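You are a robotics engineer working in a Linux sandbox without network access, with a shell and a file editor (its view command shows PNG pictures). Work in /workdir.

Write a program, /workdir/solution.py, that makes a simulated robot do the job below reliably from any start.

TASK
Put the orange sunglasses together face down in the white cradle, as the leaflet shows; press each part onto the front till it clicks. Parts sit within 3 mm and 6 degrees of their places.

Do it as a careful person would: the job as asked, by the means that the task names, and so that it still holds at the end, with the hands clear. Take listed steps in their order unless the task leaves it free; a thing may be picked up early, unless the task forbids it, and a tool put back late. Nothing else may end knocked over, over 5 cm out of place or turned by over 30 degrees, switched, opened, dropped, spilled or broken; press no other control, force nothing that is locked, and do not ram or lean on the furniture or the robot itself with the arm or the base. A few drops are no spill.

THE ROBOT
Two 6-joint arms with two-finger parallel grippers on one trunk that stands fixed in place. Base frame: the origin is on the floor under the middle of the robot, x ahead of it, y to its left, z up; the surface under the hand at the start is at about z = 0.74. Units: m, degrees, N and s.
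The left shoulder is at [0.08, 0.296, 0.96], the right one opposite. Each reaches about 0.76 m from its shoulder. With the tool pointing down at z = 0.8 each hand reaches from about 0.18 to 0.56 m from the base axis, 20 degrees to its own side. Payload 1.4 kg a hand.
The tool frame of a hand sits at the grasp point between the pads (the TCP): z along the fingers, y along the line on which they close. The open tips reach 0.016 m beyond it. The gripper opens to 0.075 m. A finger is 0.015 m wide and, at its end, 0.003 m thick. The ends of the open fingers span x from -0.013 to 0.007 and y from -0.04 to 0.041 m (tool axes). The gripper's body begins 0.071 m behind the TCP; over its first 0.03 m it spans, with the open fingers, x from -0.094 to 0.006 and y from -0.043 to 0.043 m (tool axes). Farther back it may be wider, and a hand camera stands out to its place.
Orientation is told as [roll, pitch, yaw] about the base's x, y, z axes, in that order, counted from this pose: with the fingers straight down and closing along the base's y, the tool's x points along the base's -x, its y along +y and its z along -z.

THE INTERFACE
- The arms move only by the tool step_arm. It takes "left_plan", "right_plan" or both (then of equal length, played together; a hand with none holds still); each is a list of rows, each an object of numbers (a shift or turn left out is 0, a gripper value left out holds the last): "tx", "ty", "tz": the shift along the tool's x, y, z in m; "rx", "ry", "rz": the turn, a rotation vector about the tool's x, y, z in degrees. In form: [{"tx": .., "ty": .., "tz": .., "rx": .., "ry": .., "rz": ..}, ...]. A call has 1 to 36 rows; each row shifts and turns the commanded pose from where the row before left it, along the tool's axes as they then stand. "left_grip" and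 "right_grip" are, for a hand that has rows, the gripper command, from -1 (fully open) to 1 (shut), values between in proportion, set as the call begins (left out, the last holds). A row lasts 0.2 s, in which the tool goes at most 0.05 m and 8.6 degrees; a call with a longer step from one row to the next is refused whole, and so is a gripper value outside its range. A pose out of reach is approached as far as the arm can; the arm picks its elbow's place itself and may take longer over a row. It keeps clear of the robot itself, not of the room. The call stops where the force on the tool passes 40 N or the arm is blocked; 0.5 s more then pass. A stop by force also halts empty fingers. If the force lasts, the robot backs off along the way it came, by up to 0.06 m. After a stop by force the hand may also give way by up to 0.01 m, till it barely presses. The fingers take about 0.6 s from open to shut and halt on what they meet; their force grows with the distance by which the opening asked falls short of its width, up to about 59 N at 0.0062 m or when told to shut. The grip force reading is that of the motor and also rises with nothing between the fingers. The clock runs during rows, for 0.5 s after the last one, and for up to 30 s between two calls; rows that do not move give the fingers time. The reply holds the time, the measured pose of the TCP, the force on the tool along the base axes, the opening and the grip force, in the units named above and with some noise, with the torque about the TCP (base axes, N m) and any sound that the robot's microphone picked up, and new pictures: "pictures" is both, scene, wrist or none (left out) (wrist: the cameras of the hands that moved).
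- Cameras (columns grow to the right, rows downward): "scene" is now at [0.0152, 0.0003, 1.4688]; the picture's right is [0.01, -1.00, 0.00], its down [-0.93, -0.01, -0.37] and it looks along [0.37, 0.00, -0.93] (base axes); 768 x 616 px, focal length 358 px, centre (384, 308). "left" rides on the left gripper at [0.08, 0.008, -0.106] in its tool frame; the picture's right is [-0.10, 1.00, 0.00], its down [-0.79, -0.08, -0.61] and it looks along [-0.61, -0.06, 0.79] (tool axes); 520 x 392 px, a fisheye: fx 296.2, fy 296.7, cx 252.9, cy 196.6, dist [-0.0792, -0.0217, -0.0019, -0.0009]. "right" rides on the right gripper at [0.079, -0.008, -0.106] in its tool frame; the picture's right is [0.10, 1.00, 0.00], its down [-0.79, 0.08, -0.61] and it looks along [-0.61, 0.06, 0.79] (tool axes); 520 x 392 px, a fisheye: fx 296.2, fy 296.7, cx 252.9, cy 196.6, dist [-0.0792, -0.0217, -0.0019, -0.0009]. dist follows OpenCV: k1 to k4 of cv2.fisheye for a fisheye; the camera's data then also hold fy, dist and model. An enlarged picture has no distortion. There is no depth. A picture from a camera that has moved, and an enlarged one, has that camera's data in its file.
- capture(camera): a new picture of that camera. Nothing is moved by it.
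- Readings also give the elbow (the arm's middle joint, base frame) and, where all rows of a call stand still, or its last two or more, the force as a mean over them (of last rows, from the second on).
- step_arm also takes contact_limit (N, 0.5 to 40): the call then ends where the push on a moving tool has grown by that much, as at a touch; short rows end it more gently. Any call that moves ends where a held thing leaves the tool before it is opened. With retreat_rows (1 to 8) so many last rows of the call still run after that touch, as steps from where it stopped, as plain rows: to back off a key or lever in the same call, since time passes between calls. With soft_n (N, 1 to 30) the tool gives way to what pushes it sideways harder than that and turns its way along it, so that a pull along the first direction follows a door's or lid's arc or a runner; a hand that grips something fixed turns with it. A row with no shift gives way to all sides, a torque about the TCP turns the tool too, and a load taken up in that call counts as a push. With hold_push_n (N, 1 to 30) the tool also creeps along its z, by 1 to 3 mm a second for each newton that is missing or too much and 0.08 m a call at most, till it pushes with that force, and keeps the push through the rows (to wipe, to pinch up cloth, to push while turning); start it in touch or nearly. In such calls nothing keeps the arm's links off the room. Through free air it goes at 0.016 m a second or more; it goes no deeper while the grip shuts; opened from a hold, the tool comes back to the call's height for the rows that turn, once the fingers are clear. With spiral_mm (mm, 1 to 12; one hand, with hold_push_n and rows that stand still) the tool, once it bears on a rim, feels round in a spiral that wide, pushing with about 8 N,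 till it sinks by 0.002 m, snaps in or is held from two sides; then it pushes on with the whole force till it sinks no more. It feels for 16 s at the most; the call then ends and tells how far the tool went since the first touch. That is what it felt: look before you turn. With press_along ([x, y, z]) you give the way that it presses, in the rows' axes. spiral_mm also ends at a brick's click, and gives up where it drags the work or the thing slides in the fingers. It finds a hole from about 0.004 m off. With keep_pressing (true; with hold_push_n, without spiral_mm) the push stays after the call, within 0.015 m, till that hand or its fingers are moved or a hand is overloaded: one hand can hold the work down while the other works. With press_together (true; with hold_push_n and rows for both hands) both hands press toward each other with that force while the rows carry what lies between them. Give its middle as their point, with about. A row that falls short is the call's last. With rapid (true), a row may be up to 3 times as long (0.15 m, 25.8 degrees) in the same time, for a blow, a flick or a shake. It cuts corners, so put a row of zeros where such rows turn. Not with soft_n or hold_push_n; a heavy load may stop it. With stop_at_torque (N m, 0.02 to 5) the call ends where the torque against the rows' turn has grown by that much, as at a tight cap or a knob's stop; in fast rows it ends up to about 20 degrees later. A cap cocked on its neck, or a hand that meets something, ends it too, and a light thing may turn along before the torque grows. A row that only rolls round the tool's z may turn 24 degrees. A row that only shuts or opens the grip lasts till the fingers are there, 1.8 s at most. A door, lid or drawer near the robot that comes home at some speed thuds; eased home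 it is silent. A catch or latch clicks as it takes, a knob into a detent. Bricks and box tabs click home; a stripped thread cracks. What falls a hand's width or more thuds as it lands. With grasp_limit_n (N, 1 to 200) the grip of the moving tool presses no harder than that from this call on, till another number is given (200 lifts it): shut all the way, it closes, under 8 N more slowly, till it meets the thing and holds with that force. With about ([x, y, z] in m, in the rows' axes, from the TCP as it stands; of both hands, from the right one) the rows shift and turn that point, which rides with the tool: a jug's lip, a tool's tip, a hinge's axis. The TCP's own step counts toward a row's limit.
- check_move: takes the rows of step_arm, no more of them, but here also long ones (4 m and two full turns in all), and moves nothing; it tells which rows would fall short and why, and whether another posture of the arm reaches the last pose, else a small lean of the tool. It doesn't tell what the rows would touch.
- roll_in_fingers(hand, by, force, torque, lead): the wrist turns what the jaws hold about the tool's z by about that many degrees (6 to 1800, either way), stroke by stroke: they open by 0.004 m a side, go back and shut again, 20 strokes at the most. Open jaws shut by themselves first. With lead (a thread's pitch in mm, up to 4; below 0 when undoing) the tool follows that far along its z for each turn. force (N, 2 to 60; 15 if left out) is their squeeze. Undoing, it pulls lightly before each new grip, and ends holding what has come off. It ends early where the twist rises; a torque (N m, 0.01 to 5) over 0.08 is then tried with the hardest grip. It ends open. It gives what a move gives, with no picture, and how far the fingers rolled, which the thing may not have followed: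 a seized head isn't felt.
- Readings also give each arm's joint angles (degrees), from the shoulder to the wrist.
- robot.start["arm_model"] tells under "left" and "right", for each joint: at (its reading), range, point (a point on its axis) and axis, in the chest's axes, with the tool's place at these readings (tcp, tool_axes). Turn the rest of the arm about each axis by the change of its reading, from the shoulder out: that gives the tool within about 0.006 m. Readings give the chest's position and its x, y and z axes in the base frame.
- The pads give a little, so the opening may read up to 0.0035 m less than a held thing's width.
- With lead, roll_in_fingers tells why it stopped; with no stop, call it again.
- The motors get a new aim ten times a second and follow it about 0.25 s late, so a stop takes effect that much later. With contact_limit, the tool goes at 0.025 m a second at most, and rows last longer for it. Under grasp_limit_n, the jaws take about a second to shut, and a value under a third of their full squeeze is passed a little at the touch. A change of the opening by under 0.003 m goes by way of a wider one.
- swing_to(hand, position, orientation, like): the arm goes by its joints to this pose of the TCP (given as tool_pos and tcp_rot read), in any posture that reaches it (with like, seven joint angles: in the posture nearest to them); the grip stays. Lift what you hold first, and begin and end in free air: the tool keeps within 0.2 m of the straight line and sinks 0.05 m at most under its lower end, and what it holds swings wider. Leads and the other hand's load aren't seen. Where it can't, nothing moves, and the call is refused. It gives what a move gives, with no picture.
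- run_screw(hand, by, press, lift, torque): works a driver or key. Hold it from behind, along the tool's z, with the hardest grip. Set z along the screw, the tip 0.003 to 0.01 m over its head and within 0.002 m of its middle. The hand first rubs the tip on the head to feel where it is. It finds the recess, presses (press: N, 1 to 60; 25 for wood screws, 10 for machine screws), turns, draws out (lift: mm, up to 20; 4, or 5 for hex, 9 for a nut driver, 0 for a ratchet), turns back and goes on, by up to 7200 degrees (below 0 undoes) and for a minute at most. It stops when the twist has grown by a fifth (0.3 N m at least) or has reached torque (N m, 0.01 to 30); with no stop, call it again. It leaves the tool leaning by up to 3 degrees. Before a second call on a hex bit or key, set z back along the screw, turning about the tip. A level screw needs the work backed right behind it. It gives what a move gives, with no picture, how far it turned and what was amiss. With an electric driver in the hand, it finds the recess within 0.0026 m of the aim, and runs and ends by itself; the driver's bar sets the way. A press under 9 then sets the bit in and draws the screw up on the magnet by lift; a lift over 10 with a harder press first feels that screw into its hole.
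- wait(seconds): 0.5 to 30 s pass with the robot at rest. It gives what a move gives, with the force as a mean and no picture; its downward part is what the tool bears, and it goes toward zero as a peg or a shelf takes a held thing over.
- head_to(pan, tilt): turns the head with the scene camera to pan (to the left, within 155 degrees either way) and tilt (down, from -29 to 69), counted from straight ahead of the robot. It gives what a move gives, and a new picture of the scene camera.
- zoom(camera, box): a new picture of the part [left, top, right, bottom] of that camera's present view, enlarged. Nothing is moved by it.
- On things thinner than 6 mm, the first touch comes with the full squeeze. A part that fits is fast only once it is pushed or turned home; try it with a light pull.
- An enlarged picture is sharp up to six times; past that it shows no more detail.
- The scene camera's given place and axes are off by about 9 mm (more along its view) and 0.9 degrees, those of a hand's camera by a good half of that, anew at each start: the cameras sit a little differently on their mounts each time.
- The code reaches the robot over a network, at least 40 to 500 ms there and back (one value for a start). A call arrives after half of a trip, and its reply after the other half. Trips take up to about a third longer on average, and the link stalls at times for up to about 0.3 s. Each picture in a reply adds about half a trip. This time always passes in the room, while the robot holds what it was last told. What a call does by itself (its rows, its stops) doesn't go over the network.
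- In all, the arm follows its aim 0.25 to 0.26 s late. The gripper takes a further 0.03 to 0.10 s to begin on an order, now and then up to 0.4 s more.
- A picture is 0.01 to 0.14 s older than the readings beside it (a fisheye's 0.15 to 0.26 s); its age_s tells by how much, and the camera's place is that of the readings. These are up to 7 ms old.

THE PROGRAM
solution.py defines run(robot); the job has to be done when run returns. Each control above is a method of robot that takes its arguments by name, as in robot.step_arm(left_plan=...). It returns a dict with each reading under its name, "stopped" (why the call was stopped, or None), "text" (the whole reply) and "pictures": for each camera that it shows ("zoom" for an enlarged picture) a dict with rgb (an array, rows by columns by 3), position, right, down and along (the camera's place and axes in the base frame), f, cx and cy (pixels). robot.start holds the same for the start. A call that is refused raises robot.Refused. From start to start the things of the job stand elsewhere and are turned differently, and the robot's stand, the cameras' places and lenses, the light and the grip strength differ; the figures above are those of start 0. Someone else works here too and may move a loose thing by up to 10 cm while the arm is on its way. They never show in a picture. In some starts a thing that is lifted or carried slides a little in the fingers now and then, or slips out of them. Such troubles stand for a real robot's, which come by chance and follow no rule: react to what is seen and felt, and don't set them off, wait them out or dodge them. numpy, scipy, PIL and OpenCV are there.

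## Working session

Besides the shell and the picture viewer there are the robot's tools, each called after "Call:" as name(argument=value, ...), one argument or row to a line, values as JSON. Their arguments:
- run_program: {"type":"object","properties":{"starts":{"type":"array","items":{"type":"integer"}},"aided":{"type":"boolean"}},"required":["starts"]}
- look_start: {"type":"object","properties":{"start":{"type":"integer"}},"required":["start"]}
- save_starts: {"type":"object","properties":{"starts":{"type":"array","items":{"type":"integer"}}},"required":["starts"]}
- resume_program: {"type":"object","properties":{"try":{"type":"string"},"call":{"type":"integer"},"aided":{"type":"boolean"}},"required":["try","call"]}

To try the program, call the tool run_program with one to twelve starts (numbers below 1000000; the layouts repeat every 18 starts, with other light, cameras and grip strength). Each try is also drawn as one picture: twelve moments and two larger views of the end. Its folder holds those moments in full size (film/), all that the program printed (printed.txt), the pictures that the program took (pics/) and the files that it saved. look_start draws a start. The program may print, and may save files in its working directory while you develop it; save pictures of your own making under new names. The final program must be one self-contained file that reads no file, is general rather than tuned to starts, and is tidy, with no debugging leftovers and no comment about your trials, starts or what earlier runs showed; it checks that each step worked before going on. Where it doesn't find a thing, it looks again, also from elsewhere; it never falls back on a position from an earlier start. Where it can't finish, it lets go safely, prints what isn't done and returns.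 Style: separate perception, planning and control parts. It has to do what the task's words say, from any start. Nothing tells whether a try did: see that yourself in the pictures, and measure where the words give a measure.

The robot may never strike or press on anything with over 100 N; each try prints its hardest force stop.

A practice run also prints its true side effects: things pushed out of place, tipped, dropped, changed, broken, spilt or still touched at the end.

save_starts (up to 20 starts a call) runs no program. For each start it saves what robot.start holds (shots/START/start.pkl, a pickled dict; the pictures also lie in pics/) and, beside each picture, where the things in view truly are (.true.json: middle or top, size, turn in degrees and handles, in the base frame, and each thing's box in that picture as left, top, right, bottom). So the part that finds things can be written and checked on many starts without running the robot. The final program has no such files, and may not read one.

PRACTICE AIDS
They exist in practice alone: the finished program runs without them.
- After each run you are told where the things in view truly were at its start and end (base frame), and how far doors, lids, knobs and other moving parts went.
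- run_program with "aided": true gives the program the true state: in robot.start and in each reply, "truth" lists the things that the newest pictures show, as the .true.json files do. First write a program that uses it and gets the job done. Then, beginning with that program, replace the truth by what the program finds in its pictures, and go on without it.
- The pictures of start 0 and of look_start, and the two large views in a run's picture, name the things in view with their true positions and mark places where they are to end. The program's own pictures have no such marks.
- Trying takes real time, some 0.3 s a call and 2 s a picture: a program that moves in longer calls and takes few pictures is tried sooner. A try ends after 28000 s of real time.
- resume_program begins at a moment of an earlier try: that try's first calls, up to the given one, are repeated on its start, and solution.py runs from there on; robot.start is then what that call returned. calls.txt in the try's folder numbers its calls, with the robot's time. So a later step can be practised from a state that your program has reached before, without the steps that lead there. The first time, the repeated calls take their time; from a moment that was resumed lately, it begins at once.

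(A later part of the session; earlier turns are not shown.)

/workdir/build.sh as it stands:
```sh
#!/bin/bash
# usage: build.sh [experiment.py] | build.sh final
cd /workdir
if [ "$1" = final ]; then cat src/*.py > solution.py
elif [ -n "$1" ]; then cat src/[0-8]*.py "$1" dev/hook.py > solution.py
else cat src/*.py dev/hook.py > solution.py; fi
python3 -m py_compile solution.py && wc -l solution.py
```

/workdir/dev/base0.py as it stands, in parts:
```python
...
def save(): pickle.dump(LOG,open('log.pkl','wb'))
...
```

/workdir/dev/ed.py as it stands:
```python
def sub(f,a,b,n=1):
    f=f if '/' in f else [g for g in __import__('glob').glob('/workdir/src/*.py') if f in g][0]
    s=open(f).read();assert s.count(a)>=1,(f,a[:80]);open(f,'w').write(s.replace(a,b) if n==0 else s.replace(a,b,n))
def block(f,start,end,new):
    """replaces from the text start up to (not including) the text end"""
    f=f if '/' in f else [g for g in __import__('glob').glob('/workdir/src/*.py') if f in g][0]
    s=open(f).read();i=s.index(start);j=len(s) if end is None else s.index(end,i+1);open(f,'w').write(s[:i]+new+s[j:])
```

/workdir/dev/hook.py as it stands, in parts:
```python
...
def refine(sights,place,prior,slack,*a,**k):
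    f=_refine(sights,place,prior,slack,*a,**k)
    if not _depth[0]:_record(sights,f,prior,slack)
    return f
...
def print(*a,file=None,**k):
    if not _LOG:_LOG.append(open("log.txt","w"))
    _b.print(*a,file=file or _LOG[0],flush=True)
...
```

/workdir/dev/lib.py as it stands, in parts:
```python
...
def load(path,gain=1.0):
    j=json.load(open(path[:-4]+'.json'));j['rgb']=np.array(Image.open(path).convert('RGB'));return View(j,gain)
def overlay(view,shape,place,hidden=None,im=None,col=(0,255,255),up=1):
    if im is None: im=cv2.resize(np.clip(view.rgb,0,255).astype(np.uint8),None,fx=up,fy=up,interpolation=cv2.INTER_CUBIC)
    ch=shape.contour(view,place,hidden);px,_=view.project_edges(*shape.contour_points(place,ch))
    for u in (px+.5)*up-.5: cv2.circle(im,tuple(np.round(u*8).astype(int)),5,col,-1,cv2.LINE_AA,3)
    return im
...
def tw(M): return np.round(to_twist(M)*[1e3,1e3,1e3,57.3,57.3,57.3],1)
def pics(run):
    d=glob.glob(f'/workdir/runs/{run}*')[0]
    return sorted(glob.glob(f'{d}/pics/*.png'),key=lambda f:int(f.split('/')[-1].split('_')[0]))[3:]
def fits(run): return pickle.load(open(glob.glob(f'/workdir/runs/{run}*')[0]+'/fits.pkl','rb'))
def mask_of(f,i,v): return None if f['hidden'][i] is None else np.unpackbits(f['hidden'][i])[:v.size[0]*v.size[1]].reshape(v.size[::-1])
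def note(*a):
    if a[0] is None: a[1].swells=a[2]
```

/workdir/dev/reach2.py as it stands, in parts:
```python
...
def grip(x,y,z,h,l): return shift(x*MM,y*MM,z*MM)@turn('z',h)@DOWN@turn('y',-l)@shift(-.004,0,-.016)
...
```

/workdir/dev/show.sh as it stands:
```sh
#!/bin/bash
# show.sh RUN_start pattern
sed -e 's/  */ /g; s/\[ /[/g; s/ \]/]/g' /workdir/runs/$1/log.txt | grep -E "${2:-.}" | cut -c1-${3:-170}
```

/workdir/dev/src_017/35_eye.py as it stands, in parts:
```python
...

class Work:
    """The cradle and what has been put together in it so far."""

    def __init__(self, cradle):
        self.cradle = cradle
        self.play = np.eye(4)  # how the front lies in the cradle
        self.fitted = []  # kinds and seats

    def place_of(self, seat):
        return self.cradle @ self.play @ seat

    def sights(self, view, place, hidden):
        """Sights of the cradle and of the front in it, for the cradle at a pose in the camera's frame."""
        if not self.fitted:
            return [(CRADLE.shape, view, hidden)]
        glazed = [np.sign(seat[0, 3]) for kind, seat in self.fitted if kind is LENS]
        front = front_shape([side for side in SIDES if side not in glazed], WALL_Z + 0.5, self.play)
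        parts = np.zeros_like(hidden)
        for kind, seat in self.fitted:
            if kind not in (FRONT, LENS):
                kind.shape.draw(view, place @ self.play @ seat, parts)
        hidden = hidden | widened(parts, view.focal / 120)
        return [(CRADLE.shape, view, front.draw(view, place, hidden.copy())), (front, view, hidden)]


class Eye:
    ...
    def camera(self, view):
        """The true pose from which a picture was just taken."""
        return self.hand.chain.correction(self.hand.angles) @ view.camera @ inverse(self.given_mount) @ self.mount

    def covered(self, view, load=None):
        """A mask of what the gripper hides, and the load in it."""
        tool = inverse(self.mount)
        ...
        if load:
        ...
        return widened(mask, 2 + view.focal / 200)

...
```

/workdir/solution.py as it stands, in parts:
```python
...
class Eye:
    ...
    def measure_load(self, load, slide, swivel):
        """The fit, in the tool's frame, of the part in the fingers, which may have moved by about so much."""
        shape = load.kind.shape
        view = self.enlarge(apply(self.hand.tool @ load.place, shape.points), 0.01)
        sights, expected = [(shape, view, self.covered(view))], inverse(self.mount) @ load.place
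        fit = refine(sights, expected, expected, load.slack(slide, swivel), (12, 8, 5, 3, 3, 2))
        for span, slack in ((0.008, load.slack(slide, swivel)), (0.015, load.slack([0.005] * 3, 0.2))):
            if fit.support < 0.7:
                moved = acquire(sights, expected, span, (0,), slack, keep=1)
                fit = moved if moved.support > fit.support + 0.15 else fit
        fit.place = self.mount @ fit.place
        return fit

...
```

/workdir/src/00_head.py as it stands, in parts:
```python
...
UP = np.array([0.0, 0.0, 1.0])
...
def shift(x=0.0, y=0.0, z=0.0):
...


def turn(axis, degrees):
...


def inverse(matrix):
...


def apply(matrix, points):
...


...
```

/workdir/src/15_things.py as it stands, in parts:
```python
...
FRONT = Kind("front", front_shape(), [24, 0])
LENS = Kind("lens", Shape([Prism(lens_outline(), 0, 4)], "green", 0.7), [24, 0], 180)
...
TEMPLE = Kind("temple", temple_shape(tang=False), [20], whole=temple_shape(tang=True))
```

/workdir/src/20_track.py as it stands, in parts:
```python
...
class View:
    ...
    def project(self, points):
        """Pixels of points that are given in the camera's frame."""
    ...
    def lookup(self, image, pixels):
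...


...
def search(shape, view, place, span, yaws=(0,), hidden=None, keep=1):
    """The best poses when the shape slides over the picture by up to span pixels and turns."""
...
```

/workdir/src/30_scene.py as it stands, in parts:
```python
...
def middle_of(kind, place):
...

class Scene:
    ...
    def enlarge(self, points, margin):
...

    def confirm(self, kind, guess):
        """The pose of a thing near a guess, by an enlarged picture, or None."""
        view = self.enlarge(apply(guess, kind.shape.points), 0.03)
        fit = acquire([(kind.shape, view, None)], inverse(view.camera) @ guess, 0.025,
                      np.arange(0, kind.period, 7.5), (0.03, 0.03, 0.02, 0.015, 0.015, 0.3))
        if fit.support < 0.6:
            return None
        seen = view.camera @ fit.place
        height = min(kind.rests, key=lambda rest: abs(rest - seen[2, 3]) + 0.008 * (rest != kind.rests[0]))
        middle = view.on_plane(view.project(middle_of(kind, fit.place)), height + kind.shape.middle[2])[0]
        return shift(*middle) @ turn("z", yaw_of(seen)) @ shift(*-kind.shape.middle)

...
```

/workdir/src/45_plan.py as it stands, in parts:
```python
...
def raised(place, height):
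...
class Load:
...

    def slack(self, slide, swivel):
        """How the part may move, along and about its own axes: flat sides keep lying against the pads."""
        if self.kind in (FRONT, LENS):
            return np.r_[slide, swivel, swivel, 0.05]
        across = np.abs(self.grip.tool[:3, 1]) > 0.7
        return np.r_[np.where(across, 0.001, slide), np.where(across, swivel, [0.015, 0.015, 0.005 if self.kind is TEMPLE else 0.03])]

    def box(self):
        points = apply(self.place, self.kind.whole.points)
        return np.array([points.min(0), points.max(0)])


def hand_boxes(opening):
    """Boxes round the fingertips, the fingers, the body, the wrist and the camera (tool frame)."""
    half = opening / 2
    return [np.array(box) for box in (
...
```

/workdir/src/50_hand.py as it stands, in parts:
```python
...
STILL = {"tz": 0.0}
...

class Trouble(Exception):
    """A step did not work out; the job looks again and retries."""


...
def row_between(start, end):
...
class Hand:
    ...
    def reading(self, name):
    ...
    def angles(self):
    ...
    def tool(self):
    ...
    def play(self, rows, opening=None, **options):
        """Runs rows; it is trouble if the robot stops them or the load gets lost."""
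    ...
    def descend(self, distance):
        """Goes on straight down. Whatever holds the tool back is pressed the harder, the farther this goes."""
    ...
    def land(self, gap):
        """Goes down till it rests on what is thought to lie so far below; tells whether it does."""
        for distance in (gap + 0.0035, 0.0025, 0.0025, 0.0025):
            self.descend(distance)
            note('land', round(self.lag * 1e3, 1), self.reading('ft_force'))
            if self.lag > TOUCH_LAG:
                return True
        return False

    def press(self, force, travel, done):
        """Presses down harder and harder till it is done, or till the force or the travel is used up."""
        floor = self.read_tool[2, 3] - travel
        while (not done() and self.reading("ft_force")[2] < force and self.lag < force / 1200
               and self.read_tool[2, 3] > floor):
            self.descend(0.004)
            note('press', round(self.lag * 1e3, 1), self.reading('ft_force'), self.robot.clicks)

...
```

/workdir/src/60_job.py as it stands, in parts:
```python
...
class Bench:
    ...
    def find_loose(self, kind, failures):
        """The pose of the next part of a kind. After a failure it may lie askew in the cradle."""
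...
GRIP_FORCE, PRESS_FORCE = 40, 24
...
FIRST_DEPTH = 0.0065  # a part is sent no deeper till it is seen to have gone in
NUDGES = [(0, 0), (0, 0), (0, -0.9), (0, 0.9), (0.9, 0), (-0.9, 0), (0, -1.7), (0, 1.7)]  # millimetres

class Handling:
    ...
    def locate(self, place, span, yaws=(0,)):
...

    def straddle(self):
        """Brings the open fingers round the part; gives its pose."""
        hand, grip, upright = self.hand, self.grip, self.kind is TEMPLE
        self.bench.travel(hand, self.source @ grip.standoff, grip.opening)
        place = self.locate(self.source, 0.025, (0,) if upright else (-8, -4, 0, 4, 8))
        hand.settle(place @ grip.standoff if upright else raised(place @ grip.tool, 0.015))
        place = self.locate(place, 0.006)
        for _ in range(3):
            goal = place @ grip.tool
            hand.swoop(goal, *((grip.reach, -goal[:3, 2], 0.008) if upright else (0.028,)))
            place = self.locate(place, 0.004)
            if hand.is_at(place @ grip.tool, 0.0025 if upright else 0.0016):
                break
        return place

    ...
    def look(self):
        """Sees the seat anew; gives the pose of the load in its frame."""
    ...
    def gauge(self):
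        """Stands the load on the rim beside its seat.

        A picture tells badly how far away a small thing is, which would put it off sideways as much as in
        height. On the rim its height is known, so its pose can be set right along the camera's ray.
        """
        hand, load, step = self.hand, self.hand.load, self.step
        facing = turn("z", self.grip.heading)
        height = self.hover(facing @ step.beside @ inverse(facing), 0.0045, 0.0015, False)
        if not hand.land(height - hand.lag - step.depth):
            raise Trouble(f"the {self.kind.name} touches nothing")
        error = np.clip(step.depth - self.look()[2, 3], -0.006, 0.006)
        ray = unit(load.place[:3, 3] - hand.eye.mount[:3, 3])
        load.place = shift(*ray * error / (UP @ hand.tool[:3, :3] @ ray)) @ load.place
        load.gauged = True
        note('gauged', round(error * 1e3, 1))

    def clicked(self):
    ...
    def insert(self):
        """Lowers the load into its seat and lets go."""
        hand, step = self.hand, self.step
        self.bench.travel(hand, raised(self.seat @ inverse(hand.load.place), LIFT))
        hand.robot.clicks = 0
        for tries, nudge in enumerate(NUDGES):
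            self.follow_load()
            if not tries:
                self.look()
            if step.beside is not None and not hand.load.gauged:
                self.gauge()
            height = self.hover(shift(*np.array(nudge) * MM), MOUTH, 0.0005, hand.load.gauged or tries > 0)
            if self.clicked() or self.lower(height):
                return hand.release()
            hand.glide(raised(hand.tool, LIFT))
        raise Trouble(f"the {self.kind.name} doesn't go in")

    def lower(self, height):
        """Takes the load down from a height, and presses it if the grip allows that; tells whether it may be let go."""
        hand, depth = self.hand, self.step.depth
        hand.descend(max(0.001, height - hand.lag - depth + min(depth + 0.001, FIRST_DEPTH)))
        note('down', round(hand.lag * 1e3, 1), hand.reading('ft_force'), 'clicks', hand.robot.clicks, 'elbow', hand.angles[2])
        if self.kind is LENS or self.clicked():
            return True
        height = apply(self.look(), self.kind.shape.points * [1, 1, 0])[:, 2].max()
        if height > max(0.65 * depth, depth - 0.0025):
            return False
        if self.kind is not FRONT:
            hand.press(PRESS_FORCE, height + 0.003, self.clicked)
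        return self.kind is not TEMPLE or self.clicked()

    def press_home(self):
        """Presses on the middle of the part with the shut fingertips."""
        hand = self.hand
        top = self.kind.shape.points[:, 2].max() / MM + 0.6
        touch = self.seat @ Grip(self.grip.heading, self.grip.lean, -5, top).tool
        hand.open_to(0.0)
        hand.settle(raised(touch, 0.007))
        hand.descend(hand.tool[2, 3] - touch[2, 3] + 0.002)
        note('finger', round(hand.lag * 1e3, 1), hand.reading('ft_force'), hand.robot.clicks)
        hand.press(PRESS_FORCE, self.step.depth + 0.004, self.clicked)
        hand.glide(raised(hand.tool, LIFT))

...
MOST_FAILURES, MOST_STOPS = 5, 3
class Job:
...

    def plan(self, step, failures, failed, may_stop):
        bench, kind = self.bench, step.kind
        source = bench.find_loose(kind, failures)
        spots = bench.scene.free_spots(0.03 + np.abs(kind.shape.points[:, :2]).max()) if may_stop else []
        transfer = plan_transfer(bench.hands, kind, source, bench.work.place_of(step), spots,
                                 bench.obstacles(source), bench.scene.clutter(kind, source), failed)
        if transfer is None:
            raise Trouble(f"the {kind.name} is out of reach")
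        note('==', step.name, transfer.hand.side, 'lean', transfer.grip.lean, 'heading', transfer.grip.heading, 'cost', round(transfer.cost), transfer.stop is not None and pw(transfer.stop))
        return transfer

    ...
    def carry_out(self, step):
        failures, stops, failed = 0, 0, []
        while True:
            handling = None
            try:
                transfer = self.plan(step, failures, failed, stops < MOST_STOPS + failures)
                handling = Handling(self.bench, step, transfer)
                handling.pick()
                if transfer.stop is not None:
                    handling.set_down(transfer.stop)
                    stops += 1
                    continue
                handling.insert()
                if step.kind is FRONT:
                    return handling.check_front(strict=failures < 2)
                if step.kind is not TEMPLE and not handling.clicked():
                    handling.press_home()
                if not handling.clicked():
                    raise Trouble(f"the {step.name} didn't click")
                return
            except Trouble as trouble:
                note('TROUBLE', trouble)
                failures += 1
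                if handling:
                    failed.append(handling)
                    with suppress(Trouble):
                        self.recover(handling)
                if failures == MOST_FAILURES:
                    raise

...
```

```bash
cd /workdir; for r in 020_start0 020_start1 020_start3 021_start0 021_start1 022_start1 023_start1 023_start9; do echo "--- $r"; dev/show.sh $r '.' 150 | grep -A1 -B1 -E '\] down' --no-group-separator | awk '/look/{printf "%s %s %s | ", $5,$6,$7} /down/{printf "down lag %s clicks %s | ", $5,$10} !/look/&&!/down/{print ""}' | fold -w 220 | head -0; python3 - $r <<'E'
import sys,re
L=open(f'/workdir/runs/{sys.argv[1]}/log.txt').read().splitlines()
for i,l in enumerate(L):
    if '] ==' in l: print('\n',l.split('==')[1][:45],end=': ')
    if '] down' in l:
        g=lambda s:re.search(r'look \[([^\]]*)\]',s)
        a,b=g(L[i-1]),g(L[i+1]) if i+1<len(L) else None
        print('(',*(a.group(1).split()[:2] if a else ''),'->',*(b.group(1).split()[:3] if b else ''),'c'+re.search(r'clicks (\d)',l).group(1),')',end=' ')
print()
E
done
```

```text
--- 020_start0

  front left lean 10 heading 0 cost 7 False: 
--- 020_start1

  front left lean 0 heading 0 cost 0 False: 
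--- 020_start3

  front left lean 5 heading 0 cost 4 False: 
--- 021_start0

  front left lean 10 heading 0 cost 7 False: ( 0. 0.3 -> -0.2 0.2 1. c0 ) 
  right lens left lean 10 heading -90 cost 9 F: ( -0.5 -0.2 -> c0 ) 
  left lens left lean 0 heading -90 cost 0 Fal: ( 0.5 0.1 -> c0 ) 
  nose pad right lean 0 heading 180 cost 25 (3: 
  nose pad right lean 0 heading 180 cost 25 (3: 
  nose pad left lean 10 heading 0 cost 7 False: ( -0.5 -0.1 -> 0.1 -0. 0.4 c1 ) 
  brow bar left lean 25 heading -90 cost 21 Fa: ( -0.1 -0.3 -> -0.1 -0.4 0.1 c1 ) 
  left temple right lean 50 heading 0 cost 35 : ( -0.6 -0.1 -> 0.5 -0.5 2.2 c0 ) 
  right temple right lean 20 heading 0 cost 14: ( -0. 0.4 -> -0.3 0.9 9.3 c0 ) ( -0.8 0.3 -> -0. -0.2 9.3 c0 ) ( 0.4 -1.1 -> 0.1 6.9 13. c0 ) ( 0.1 0.6 -> -0.7 5.3 12.7 c0 ) ( 0.5 0.4 -> 1.5 -0.4 3.9 c0 ) 
  right temple left lean 25 heading 0 cost 18 : 
--- 021_start1

  front left lean 0 heading 0 cost 0 False: ( -0.4 0.3 -> -1. -0.1 1.5 c0 ) ( -0.4 0.3 -> -0.7 0. 0.2 c0 ) 
  right lens left lean 5 heading -90 cost 7 Fa: ( 0.1 -0.4 -> c0 ) 
  left lens left lean 0 heading -90 cost 0 Fal: 
  left lens left lean 0 heading -90 cost 0 Fal: 
  left lens left lean 0 heading -90 cost 0 Fal: 
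  left lens left lean 0 heading -90 cost 0 Fal: 
  left lens left lean 0 heading -90 cost 0 Fal: 
--- 022_start1

--- 023_start1

  front left lean 0 heading 0 cost 0 False: ( 0. -0.1 -> -0.8 -0.7 1.8 c0 ) ( -0.1 -0.1 -> 1.4 1.1 1.2 c0 ) ( -0. -0.9 -> 0.1 -0.7 1.4 c0 ) ( -0.5 0.1 -> -0.6 0.6 0.8 c0 ) 
  right lens right lean 10 heading 90 cost 10 : ( -0.2 0.6 -> c0 ) 
  left lens left lean 0 heading 180 cost 18 (2: 
  left lens left lean 0 heading -90 cost 0 Fal: ( 0.8 -0.7 -> c0 ) 
  nose pad right lean 0 heading 180 cost 18 (2: 
  nose pad right lean 0 heading 0 cost 0 False: ( 0.5 -0.1 -> c1 ) 
  brow bar right lean 0 heading 90 cost 0 Fals: ( 0.4 0.4 -> 1. -0.2 4.2 c0 ) ( 0.1 -0.2 -> -0.7 -0.1 0.9 c0 ) 
  left temple right lean 10 heading 0 cost 7 F: ( 0.4 0.3 -> 0.5 0.2 9. c0 ) ( -0.1 -0.2 -> -0.9 0.4 9.1 c0 ) ( 0. -0.8 -> -0.4 -0.5 9. c0 ) ( -0.2 1.4 -> -0.3 1.1 8.8 c0 ) ( 0.6 0.3 -> 0.3 0.4 9.1 c0 ) ( -1.1 0.4 -> -1.2 0.2 9.1 c0 ) ( 0.5 -0.9 -> 0.4 -0.9 9.2 c0 ) ( -0.1 1.7 -> -0.4 1.4 8.9 c0 ) 
  left temple right lean 10 heading 0 cost 7 F: ( -0.4 -0.3 -> -0.6 -1.2 4. c0 ) 
  right temple left lean 30 heading 0 cost 21 : 
--- 023_start9

  front left lean 0 heading 0 cost 0 False: 
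  front left lean 0 heading 0 cost 0 False: ( -0.1 -0.1 -> -0.1 -0.9 1.9 c0 ) ( 0.1 0.2 -> -0.5 -0.5 1.8 c0 ) ( -0.2 -1.3 -> -0.2 -1.6 1.9 c0 ) ( 0.3 0.6 -> -0.3 -0.1 -0.2 c0 ) 
  right lens left lean -10 heading 180 cost 26: 
  right lens left lean -10 heading 0 cost 26 (: 
  right lens left lean 0 heading -90 cost 0 Fa: 
  right lens left lean 0 heading -90 cost 0 Fa: 
  right lens left lean 0 heading -90 cost 10 F: 
  right lens left lean 0 heading -90 cost 20 F: 
  right lens left lean 0 heading 0 cost 18 (29: 
```

```bash
cd /workdir; cp -r src dev/src_023; cat > /tmp/e.py <<'E'
exec(open('dev/ed.py').read())
sub('35_eye','''class Work:''','''def find_shoulder(view, place):
    """How far below its supposed place a temple ends: the grey tang breaks the orange along its near edge."""
    heights = np.arange(0.035, -0.025, -0.0002)
    near = np.sign(inverse(place)[1, 3]) * 0.005
    line = np.c_[np.zeros_like(heights), np.full_like(heights, near), heights]
    tone = view.lookup(view.tone("orange"), view.project(apply(place, line)))
    ends = heights[tone < 0.55 * np.median(tone[:80])]
    return -ends[0] if len(ends) else 0.0


class Work:''')
sub('35_eye','''        view = self.enlarge(apply(self.hand.tool @ load.place, shape.points), 0.01)
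        sights, expected = [(shape, view, self.covered(view))], inverse(self.mount) @ load.place
''','''        view = self.enlarge(apply(self.hand.tool @ load.place, shape.points[shape.points[:, 2] < 0.06]), 0.012)
        sights, expected = [(shape, view, self.covered(view))], inverse(self.mount) @ load.place
        if load.kind is TEMPLE:
            expected = expected @ shift(z=-find_shoulder(view, expected))
''')
block('45_plan','    def slack(self, slide, swivel):','    def box(self):','''    def slack(self, slide, swivel):
        """How the part may move, along and about its own axes: flat sides keep lying against the pads."""
        if self.kind in (FRONT, LENS):
            return np.r_[slide, swivel, swivel, 0.05]
        if self.kind is TEMPLE:  # a swivel looks like a slide, and is told from it by touch
            return np.array([0.001, 0.0002, 0.002, 0.002, 0.015, 0.005])
        across = np.abs(self.grip.tool[:3, 1]) > 0.7
        return np.r_[np.where(across, 0.001, slide), np.where(across, swivel, [0.015, 0.015, 0.03])]

    def move_foot(self, by):
        """Corrects the pose by a shift in the tool's frame. A temple does that by swivelling between the pads."""
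        swivel = (by @ self.place[:3, 1]) / self.grip.tool[2, 3] * (self.kind is TEMPLE)
        self.place = shift(*by) @ self.place @ turn("x", np.degrees(swivel))

''')
sub('60_job','''        load.place = shift(*ray * error / (UP @ hand.tool[:3, :3] @ ray)) @ load.place
''','''        load.move_foot(ray * error / (UP @ hand.tool[:3, :3] @ ray))
''')
sub('60_job','-0.006, 0.006)','-0.01, 0.01)')
sub('50_hand','''    def press(self, force''','''    def rub(self, radius):
        """Rubs round in a widening spiral with a light push, and comes back to its aim."""
        start = self.origin
        light = raised(start, self.lag - RUB_LAG)
        spiral = [shift(*turn("z", angle)[:3, 0] * radius * min(1, 0.4 + angle / 800)) @ light
                  for angle in range(0, 840, 40)]
        places = [start, light, *spiral, light, start]
        self.play([row_between(a, b) for a, b in zip(places, places[1:])] + [STILL] * 2)
        self.bound_for = start

    def press(self, force''')
sub('50_hand','''

class Trouble''','''RUB_LAG = 0.0035


class Trouble''')
block('60_job','    def lower(self, height):','    def press_home(self):','''    def standing_out(self):
        """By how much the highest point of the load's underside lies over its seat."""
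        return apply(self.look(), self.kind.shape.points * [1, 1, 0])[:, 2].max()

    def lower(self, height):
        """Takes the load down from a height, and presses it if the grip allows that; tells if it may be let go."""
        hand, depth = self.hand, self.step.depth
        entered = max(0.65 * depth, depth - 0.0025)
        hand.descend(max(0.001, height - hand.lag - depth + min(depth + 0.001, FIRST_DEPTH)))
        note('down', round(hand.lag * 1e3, 1), hand.reading('ft_force'), 'clicks', hand.robot.clicks, 'elbow', hand.angles[2])
        if self.kind is LENS or self.clicked():
            return True
        height = self.standing_out()
        if height > entered:
            hand.rub(0.003)
            note('rubbed', round(hand.lag * 1e3, 1), hand.reading('ft_force'), 'clicks', hand.robot.clicks)
            height = self.standing_out()
        if height > entered and not self.clicked():
            return False
        if self.kind is not FRONT:
            hand.press(PRESS_FORCE, height + 0.003, self.clicked)
        return self.kind is not TEMPLE or self.clicked()

''')
sub('60_job','''            if step.beside is not None and not hand.load.gauged:''','''            if step.beside is not None and (not hand.load.gauged or tries == len(NUDGES) // 2):''')
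sub('60_job','NUDGES = [(0, 0), (0, 0), (0, -0.9), (0, 0.9), (0.9, 0), (-0.9, 0), (0, -1.7), (0, 1.7)]','NUDGES = [(0, 0), (0, 0), (0, 1), (0, -1), (0, 0), (1, 0), (-1, 0), (0, 2), (0, -2)]')
# heights
sub('30_scene','''    def confirm(self, kind, guess):''','''    def at_height(self, kind, place, height):
        """Where a thing that was seen at a pose would be if it rested at another height."""
        sight = middle_of(kind, place) - self.view.camera[:3, 3]
        return shift(*sight * (height - place[2, 3]) / sight[2]) @ place

    def confirm(self, kind, guess):''')
sub('60_job','''    def straddle(self):''','''    def spot(self):
        """The part's pose as seen from the standoff, at whichever height it turns out to rest."""
        yaws = (0,) if self.kind is TEMPLE else (-8, -4, 0, 4, 8)
        for height in sorted(self.kind.rests, key=lambda rest: abs(rest - self.source[2, 3])):
            self.source = self.bench.scene.at_height(self.kind, self.source, height)
            with suppress(Trouble):
                return self.locate(self.source, 0.025, yaws)
        raise Trouble(f"the {self.kind.name} is not where it was")

    def straddle(self):''')
sub('60_job','''        place = self.locate(self.source, 0.025, (0,) if upright else (-8, -4, 0, 4, 8))
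''','''        place = self.spot()
''')
sub('60_job','''    def plan(self, step, failures, failed, may_stop):
        bench, kind = self.bench, step.kind
        source = bench.find_loose(kind, failures)
''','''    def plan(self, step, source, failed, may_stop):
        bench, kind = self.bench, step.kind
''')
sub('60_job','''        failures, stops, failed = 0, 0, []
''','''        failures, stops, failed, source = 0, 0, [], None
''')
sub('60_job','''                transfer = self.plan(step, failures, failed, stops < MOST_STOPS + failures)
''','''                if source is None:
                    source = self.bench.find_loose(step.kind, failures)
                transfer = self.plan(step, source, failed, stops < MOST_STOPS + failures)
''')
sub('60_job','''                    stops += 1
''','''                    source, stops = transfer.stop, stops + 1
''')
sub('60_job','''                failures += 1
''','''                source, failures = None, failures + 1
''')
E
python3 /tmp/e.py; ./build.sh
cat > dev/t16.py <<'E'
exec(open('/workdir/dev/lib.py').read())
for run,idx in [('021_start0',[192,193,236,237,278,307,328,345]),('023_start1',[248,249,278,295,427,428])]:
    F=fits(run);P=pics(run);ims=[]
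    for i in idx:
        f=F[i];v=load(P[int(f['tags'][0][1:])],f['gain'][0]);h=mask_of(f,0,v)
        s=find_shoulder(v,f['prior']);e=f['prior']@shift(z=-s)
        g=refine([(TEMPLE.shape,v,h)],e,e,np.array([0.001, 0.0002, 0.002, 0.002, 0.015, 0.005]),(12,8,5,3,3,2))
        print(run,i,round(s*1e3,1),tw(inverse(f['prior'])@g.place),round(g.support,2),g.swells*1e3)
        up=4;im=overlay(v,TEMPLE.shape,g.place,h,None,up=up);c=((v.project(apply(g.place,[0,0,0]))+.5)*up).astype(int)
        ims.append(np.pad(im,((300,300),(300,300),(0,0)))[c[1]+300-120:c[1]+300+200,c[0]+300-90:c[0]+300+90])
    globals()['r'+run[:3]]=np.hstack(ims)
w=max(r021.shape[1],r023.shape[1]);Image.fromarray(np.vstack([np.pad(r,((0,0),(0,w-r.shape[1]),(0,0))) for r in(r021,r023)])).save('pics/t1.png')
E
python3 dev/t16.py
```

```text
1896 solution.py
021_start0 192 -0.0 [ 0.2  0.  -0.  -0.   0.4  0.1] 0.95 [-0.27486578]
021_start0 193 0.6 [-0.1  0.  -0.9 -0.  -0.1  0.1] 1.0 [-0.29983434]
021_start0 236 -1.4 [ 0.2  0.   1.6 -0.   0.3  0.1] 0.63 [-0.35909973]
021_start0 237 2.0 [-0.1  0.  -1.4 -0.  -0.  -0.1] 0.99 [-0.27416512]
021_start0 278 5.8 [ 0.5  0.  -5.2 -0.  -0.3 -0.1] 0.99 [-0.20703656]
021_start0 307 5.8 [ 0.6  0.  -5.6 -0.  -0.3 -0.1] 0.99 [-0.21615659]
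021_start0 328 18.4 [  0.3   0.  -17.8  -0.   -0.1  -0. ] 0.99 [-0.14002039]
021_start0 345 22.8 [ -0.1   0.  -22.4  -0.    0.1  -0. ] 0.99 [-0.10909635]
023_start1 248 8.6 [-0.8  0.  -8.4 -0.   0.6  0.1] 0.94 [-0.34274485]
023_start1 249 10.4 [ 0.   0.  -9.9 -0.   0.   0.1] 0.9 [-0.36161325]
023_start1 278 12.4 [  0.1   0.  -12.2  -0.   -0.1   0.1] 0.87 [-0.29959398]
023_start1 295 12.4 [  0.2   0.  -12.2  -0.   -0.1   0.1] 0.87 [-0.30140271]
023_start1 427 0.6 [-0.3  0.  -0.3 -0.   0.3  0.1] 0.91 [-0.39929784]
023_start1 428 0.4 [-0.   0.  -0.1 -0.   0.1  0.1] 0.84 [-0.41519328]
```

View /workdir/pics/t1.png

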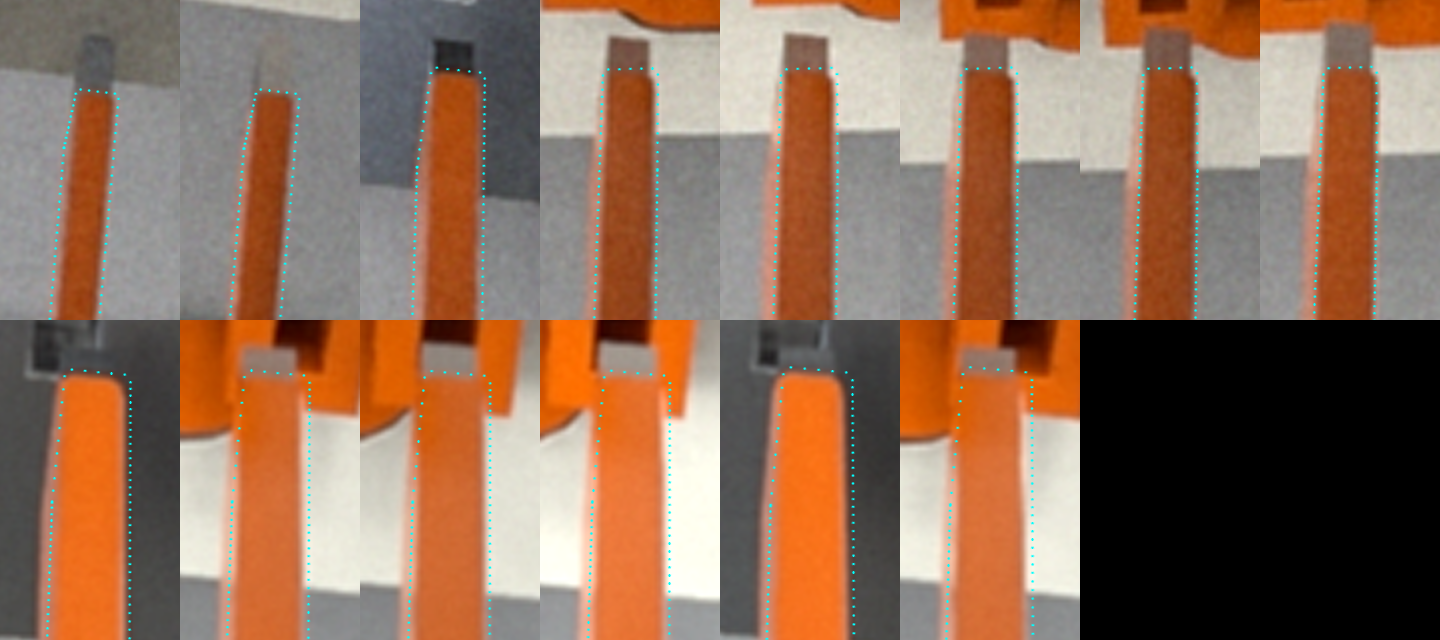

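```bash
cd /workdir; cat > /tmp/e.py <<'E'
exec(open('dev/ed.py').read())
sub('50_hand','for distance in (gap + 0.0035, 0.0025, 0.0025, 0.0025):','for distance in [gap + 0.0035] + [0.0025] * 6:')
E
python3 /tmp/e.py; ./build.sh
```

```text
1896 solution.py
```

Call:
run_program(
  starts=[20,21,22,23],
)

```text
start 20: the program ran to its end; ended at 370 s after 162 calls; force stops 0; side effects: none; picture: runs/024_start20/film.png
truly, at the start (base frame, m): frame front middle [0.532, 0.232, 0.771], turned -104.0 degrees; sun lens middle [0.298, 0.231, 0.766], turned -73.0 degrees; sun lens middle [0.324, 0.145, 0.766], turned -73.0 degrees; nose pad middle [0.314, -0.27, 0.746], turned -41.0 degrees; brow bar middle [0.466, -0.303, 0.746], turned -3.0 degrees; temple arm middle [0.536, -0.155, 0.82], turned -97.0 degrees; temple arm middle [0.529, -0.214, 0.82], turned -97.0 degrees; lens holder middle [0.311, 0.188, 0.752], turned -73.0 degrees; frame rest middle [0.529, 0.233, 0.752], turned -104.0 degrees; leaflet middle [0.731, 0.064, 0.873], turned -84.0 degrees; temple holder middle [0.542, -0.185, 0.75], turned -97.0 degrees
truly, at the end (base frame, m): frame front middle [0.461, -0.001, 0.769], turned -90.0 degrees; sun lens middle [0.334, 0.243, 0.748], turned -69.0 degrees; sun lens middle [0.46, -0.037, 0.768], turned -89.0 degrees; nose pad middle [0.314, -0.27, 0.746], turned -41.0 degrees; brow bar middle [0.466, -0.303, 0.746], turned -3.0 degrees; temple arm middle [0.536, -0.155, 0.82], turned -97.0 degrees; temple arm middle [0.529, -0.214, 0.82], turned -97.0 degrees; lens holder middle [0.312, 0.187, 0.752], turned -74.0 degrees; temple bar middle [0.485, 0.73, 0.748], turned -90.0 degrees; temple bar middle [0.539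, 0.73, 0.748], turned -90.0 degrees

start 21: the program ran to its end; ended at 695 s after 356 calls; force stops 0; side effects: none; picture: runs/024_start21/film.png
truly, at the start (base frame, m): frame front middle [0.532, 0.377, 0.771], turned -62.0 degrees; sun lens middle [0.375, 0.278, 0.766], turned -107.0 degrees; sun lens middle [0.349, 0.192, 0.766], turned -107.0 degrees; nose pad middle [0.554, 0.219, 0.746], turned 28.0 degrees; brow bar middle [0.349, -0.093, 0.746], turned 49.0 degrees; temple arm middle [0.437, -0.075, 0.82], turned -59.0 degrees; temple arm middle [0.469, -0.127, 0.82], turned -59.0 degrees; lens holder middle [0.362, 0.235, 0.752], turned -107.0 degrees; frame rest middle [0.529, 0.376, 0.752], turned -62.0 degrees; temple holder middle [0.461, -0.096, 0.75], turned -59.0 degrees
truly, at the end (base frame, m): frame front middle [0.46, 0.101, 0.769], turned -89.0 degrees; sun lens middle [0.458, 0.066, 0.767], turned -89.0 degrees; sun lens middle [0.457, 0.135, 0.767], turned -90.0 degrees; nose pad middle [0.462, 0.101, 0.773], turned -89.0 degrees; brow bar middle [0.483, 0.101, 0.774], turned 90.0 degrees; temple arm middle [0.462, 0.168, 0.836], turned -89.0 degrees; temple arm middle [0.464, 0.033, 0.836], turned -89.0 degrees; lens holder middle [0.362, 0.235, 0.752], turned -107.0 degrees; frame rest middle [0.529, 0.376, 0.752], turned -62.0 degrees

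start 22: the program ran to its end; ended at 444 s after 237 calls; force stops 0; side effects: none; picture: runs/024_start22/film.png
truly, at the start (base frame, m): frame front middle [0.485, 0.251, 0.771], turned -56.0 degrees; sun lens middle [0.252, 0.279, 0.766], turned -88.0 degrees; sun lens middle [0.256, 0.189, 0.766], turned -88.0 degrees; nose pad middle [0.348, -0.143, 0.746], turned 25.0 degrees; brow bar middle [0.547, 0.054, 0.746], turned 73.0 degrees; temple arm middle [0.48, -0.109, 0.82], turned -84.0 degrees; temple arm middle [0.487, -0.168, 0.82], turned -84.0 degrees; lens holder middle [0.254, 0.234, 0.752], turned -88.0 degrees; frame rest middle [0.483, 0.249, 0.752], turned -56.0 degrees; leaflet middle [0.71, 0.139, 0.873], turned -81.0 degrees; temple holder middle [0.492, -0.138, 0.75], turned -84.0 degrees
truly, at the end (base frame, m): frame front middle [0.41, 0.1, 0.769], turned -90.0 degrees; sun lens middle [0.285, 0.279, 0.748], turned -90.0 degrees; sun lens middle [0.408, 0.066, 0.767], turned -91.0 degrees; nose pad middle [0.348, -0.143, 0.746], turned 25.0 degrees; brow bar middle [0.547, 0.054, 0.746], turned 73.0 degrees; temple arm middle [0.48, -0.109, 0.82], turned -84.0 degrees; temple arm middle [0.487, -0.168, 0.82], turned -84.0 degrees; lens holder middle [0.248, 0.231, 0.752], turned -84.0 degrees; frame rest middle [0.483, 0.249, 0.752], turned -56.0 degrees

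start 23: the program ran to its end; ended at 475 s after 239 calls; force stops 0; side effects: none; picture: runs/024_start23/film.png
truly, at the start (base frame, m): frame front middle [0.469, 0.292, 0.771], turned -99.0 degrees; sun lens middle [0.366, 0.344, 0.766], turned -104.0 degrees; sun lens middle [0.344, 0.256, 0.766], turned -104.0 degrees; nose pad middle [0.298, -0.045, 0.746], turned 24.0 degrees; brow bar middle [0.446, -0.308, 0.746], turned 77.0 degrees; temple arm middle [0.383, -0.144, 0.82], turned -60.0 degrees; temple arm middle [0.414, -0.195, 0.82], turned -60.0 degrees; lens holder middle [0.355, 0.3, 0.752], turned -104.0 degrees; frame rest middle [0.466, 0.293, 0.752], turned -99.0 degrees; temple holder middle [0.406, -0.165, 0.75], turned -60.0 degrees; leaflet middle [0.693, 0.061, 0.873], turned -101.0 degrees
truly, at the end (base frame, m): frame front middle [0.411, 0.049, 0.769], turned -90.0 degrees; sun lens middle [0.355, 0.341, 0.754], turned -106.0 degrees; sun lens middle [0.408, 0.015, 0.767], turned -89.0 degrees; nose pad middle [0.298, -0.045, 0.746], turned 24.0 degrees; brow bar middle [0.446, -0.308, 0.746], turned 77.0 degrees; temple arm middle [0.383, -0.144, 0.82], turned -60.0 degrees; temple arm middle [0.414, -0.195, 0.82], turned -60.0 degrees; lens holder middle [0.322, 0.306, 0.752], turned -97.0 degrees; frame rest middle [0.466, 0.293, 0.752], turned -99.0 degrees; temple holder middle [0.406, -0.165, 0.75], turned -60.0 degrees
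```

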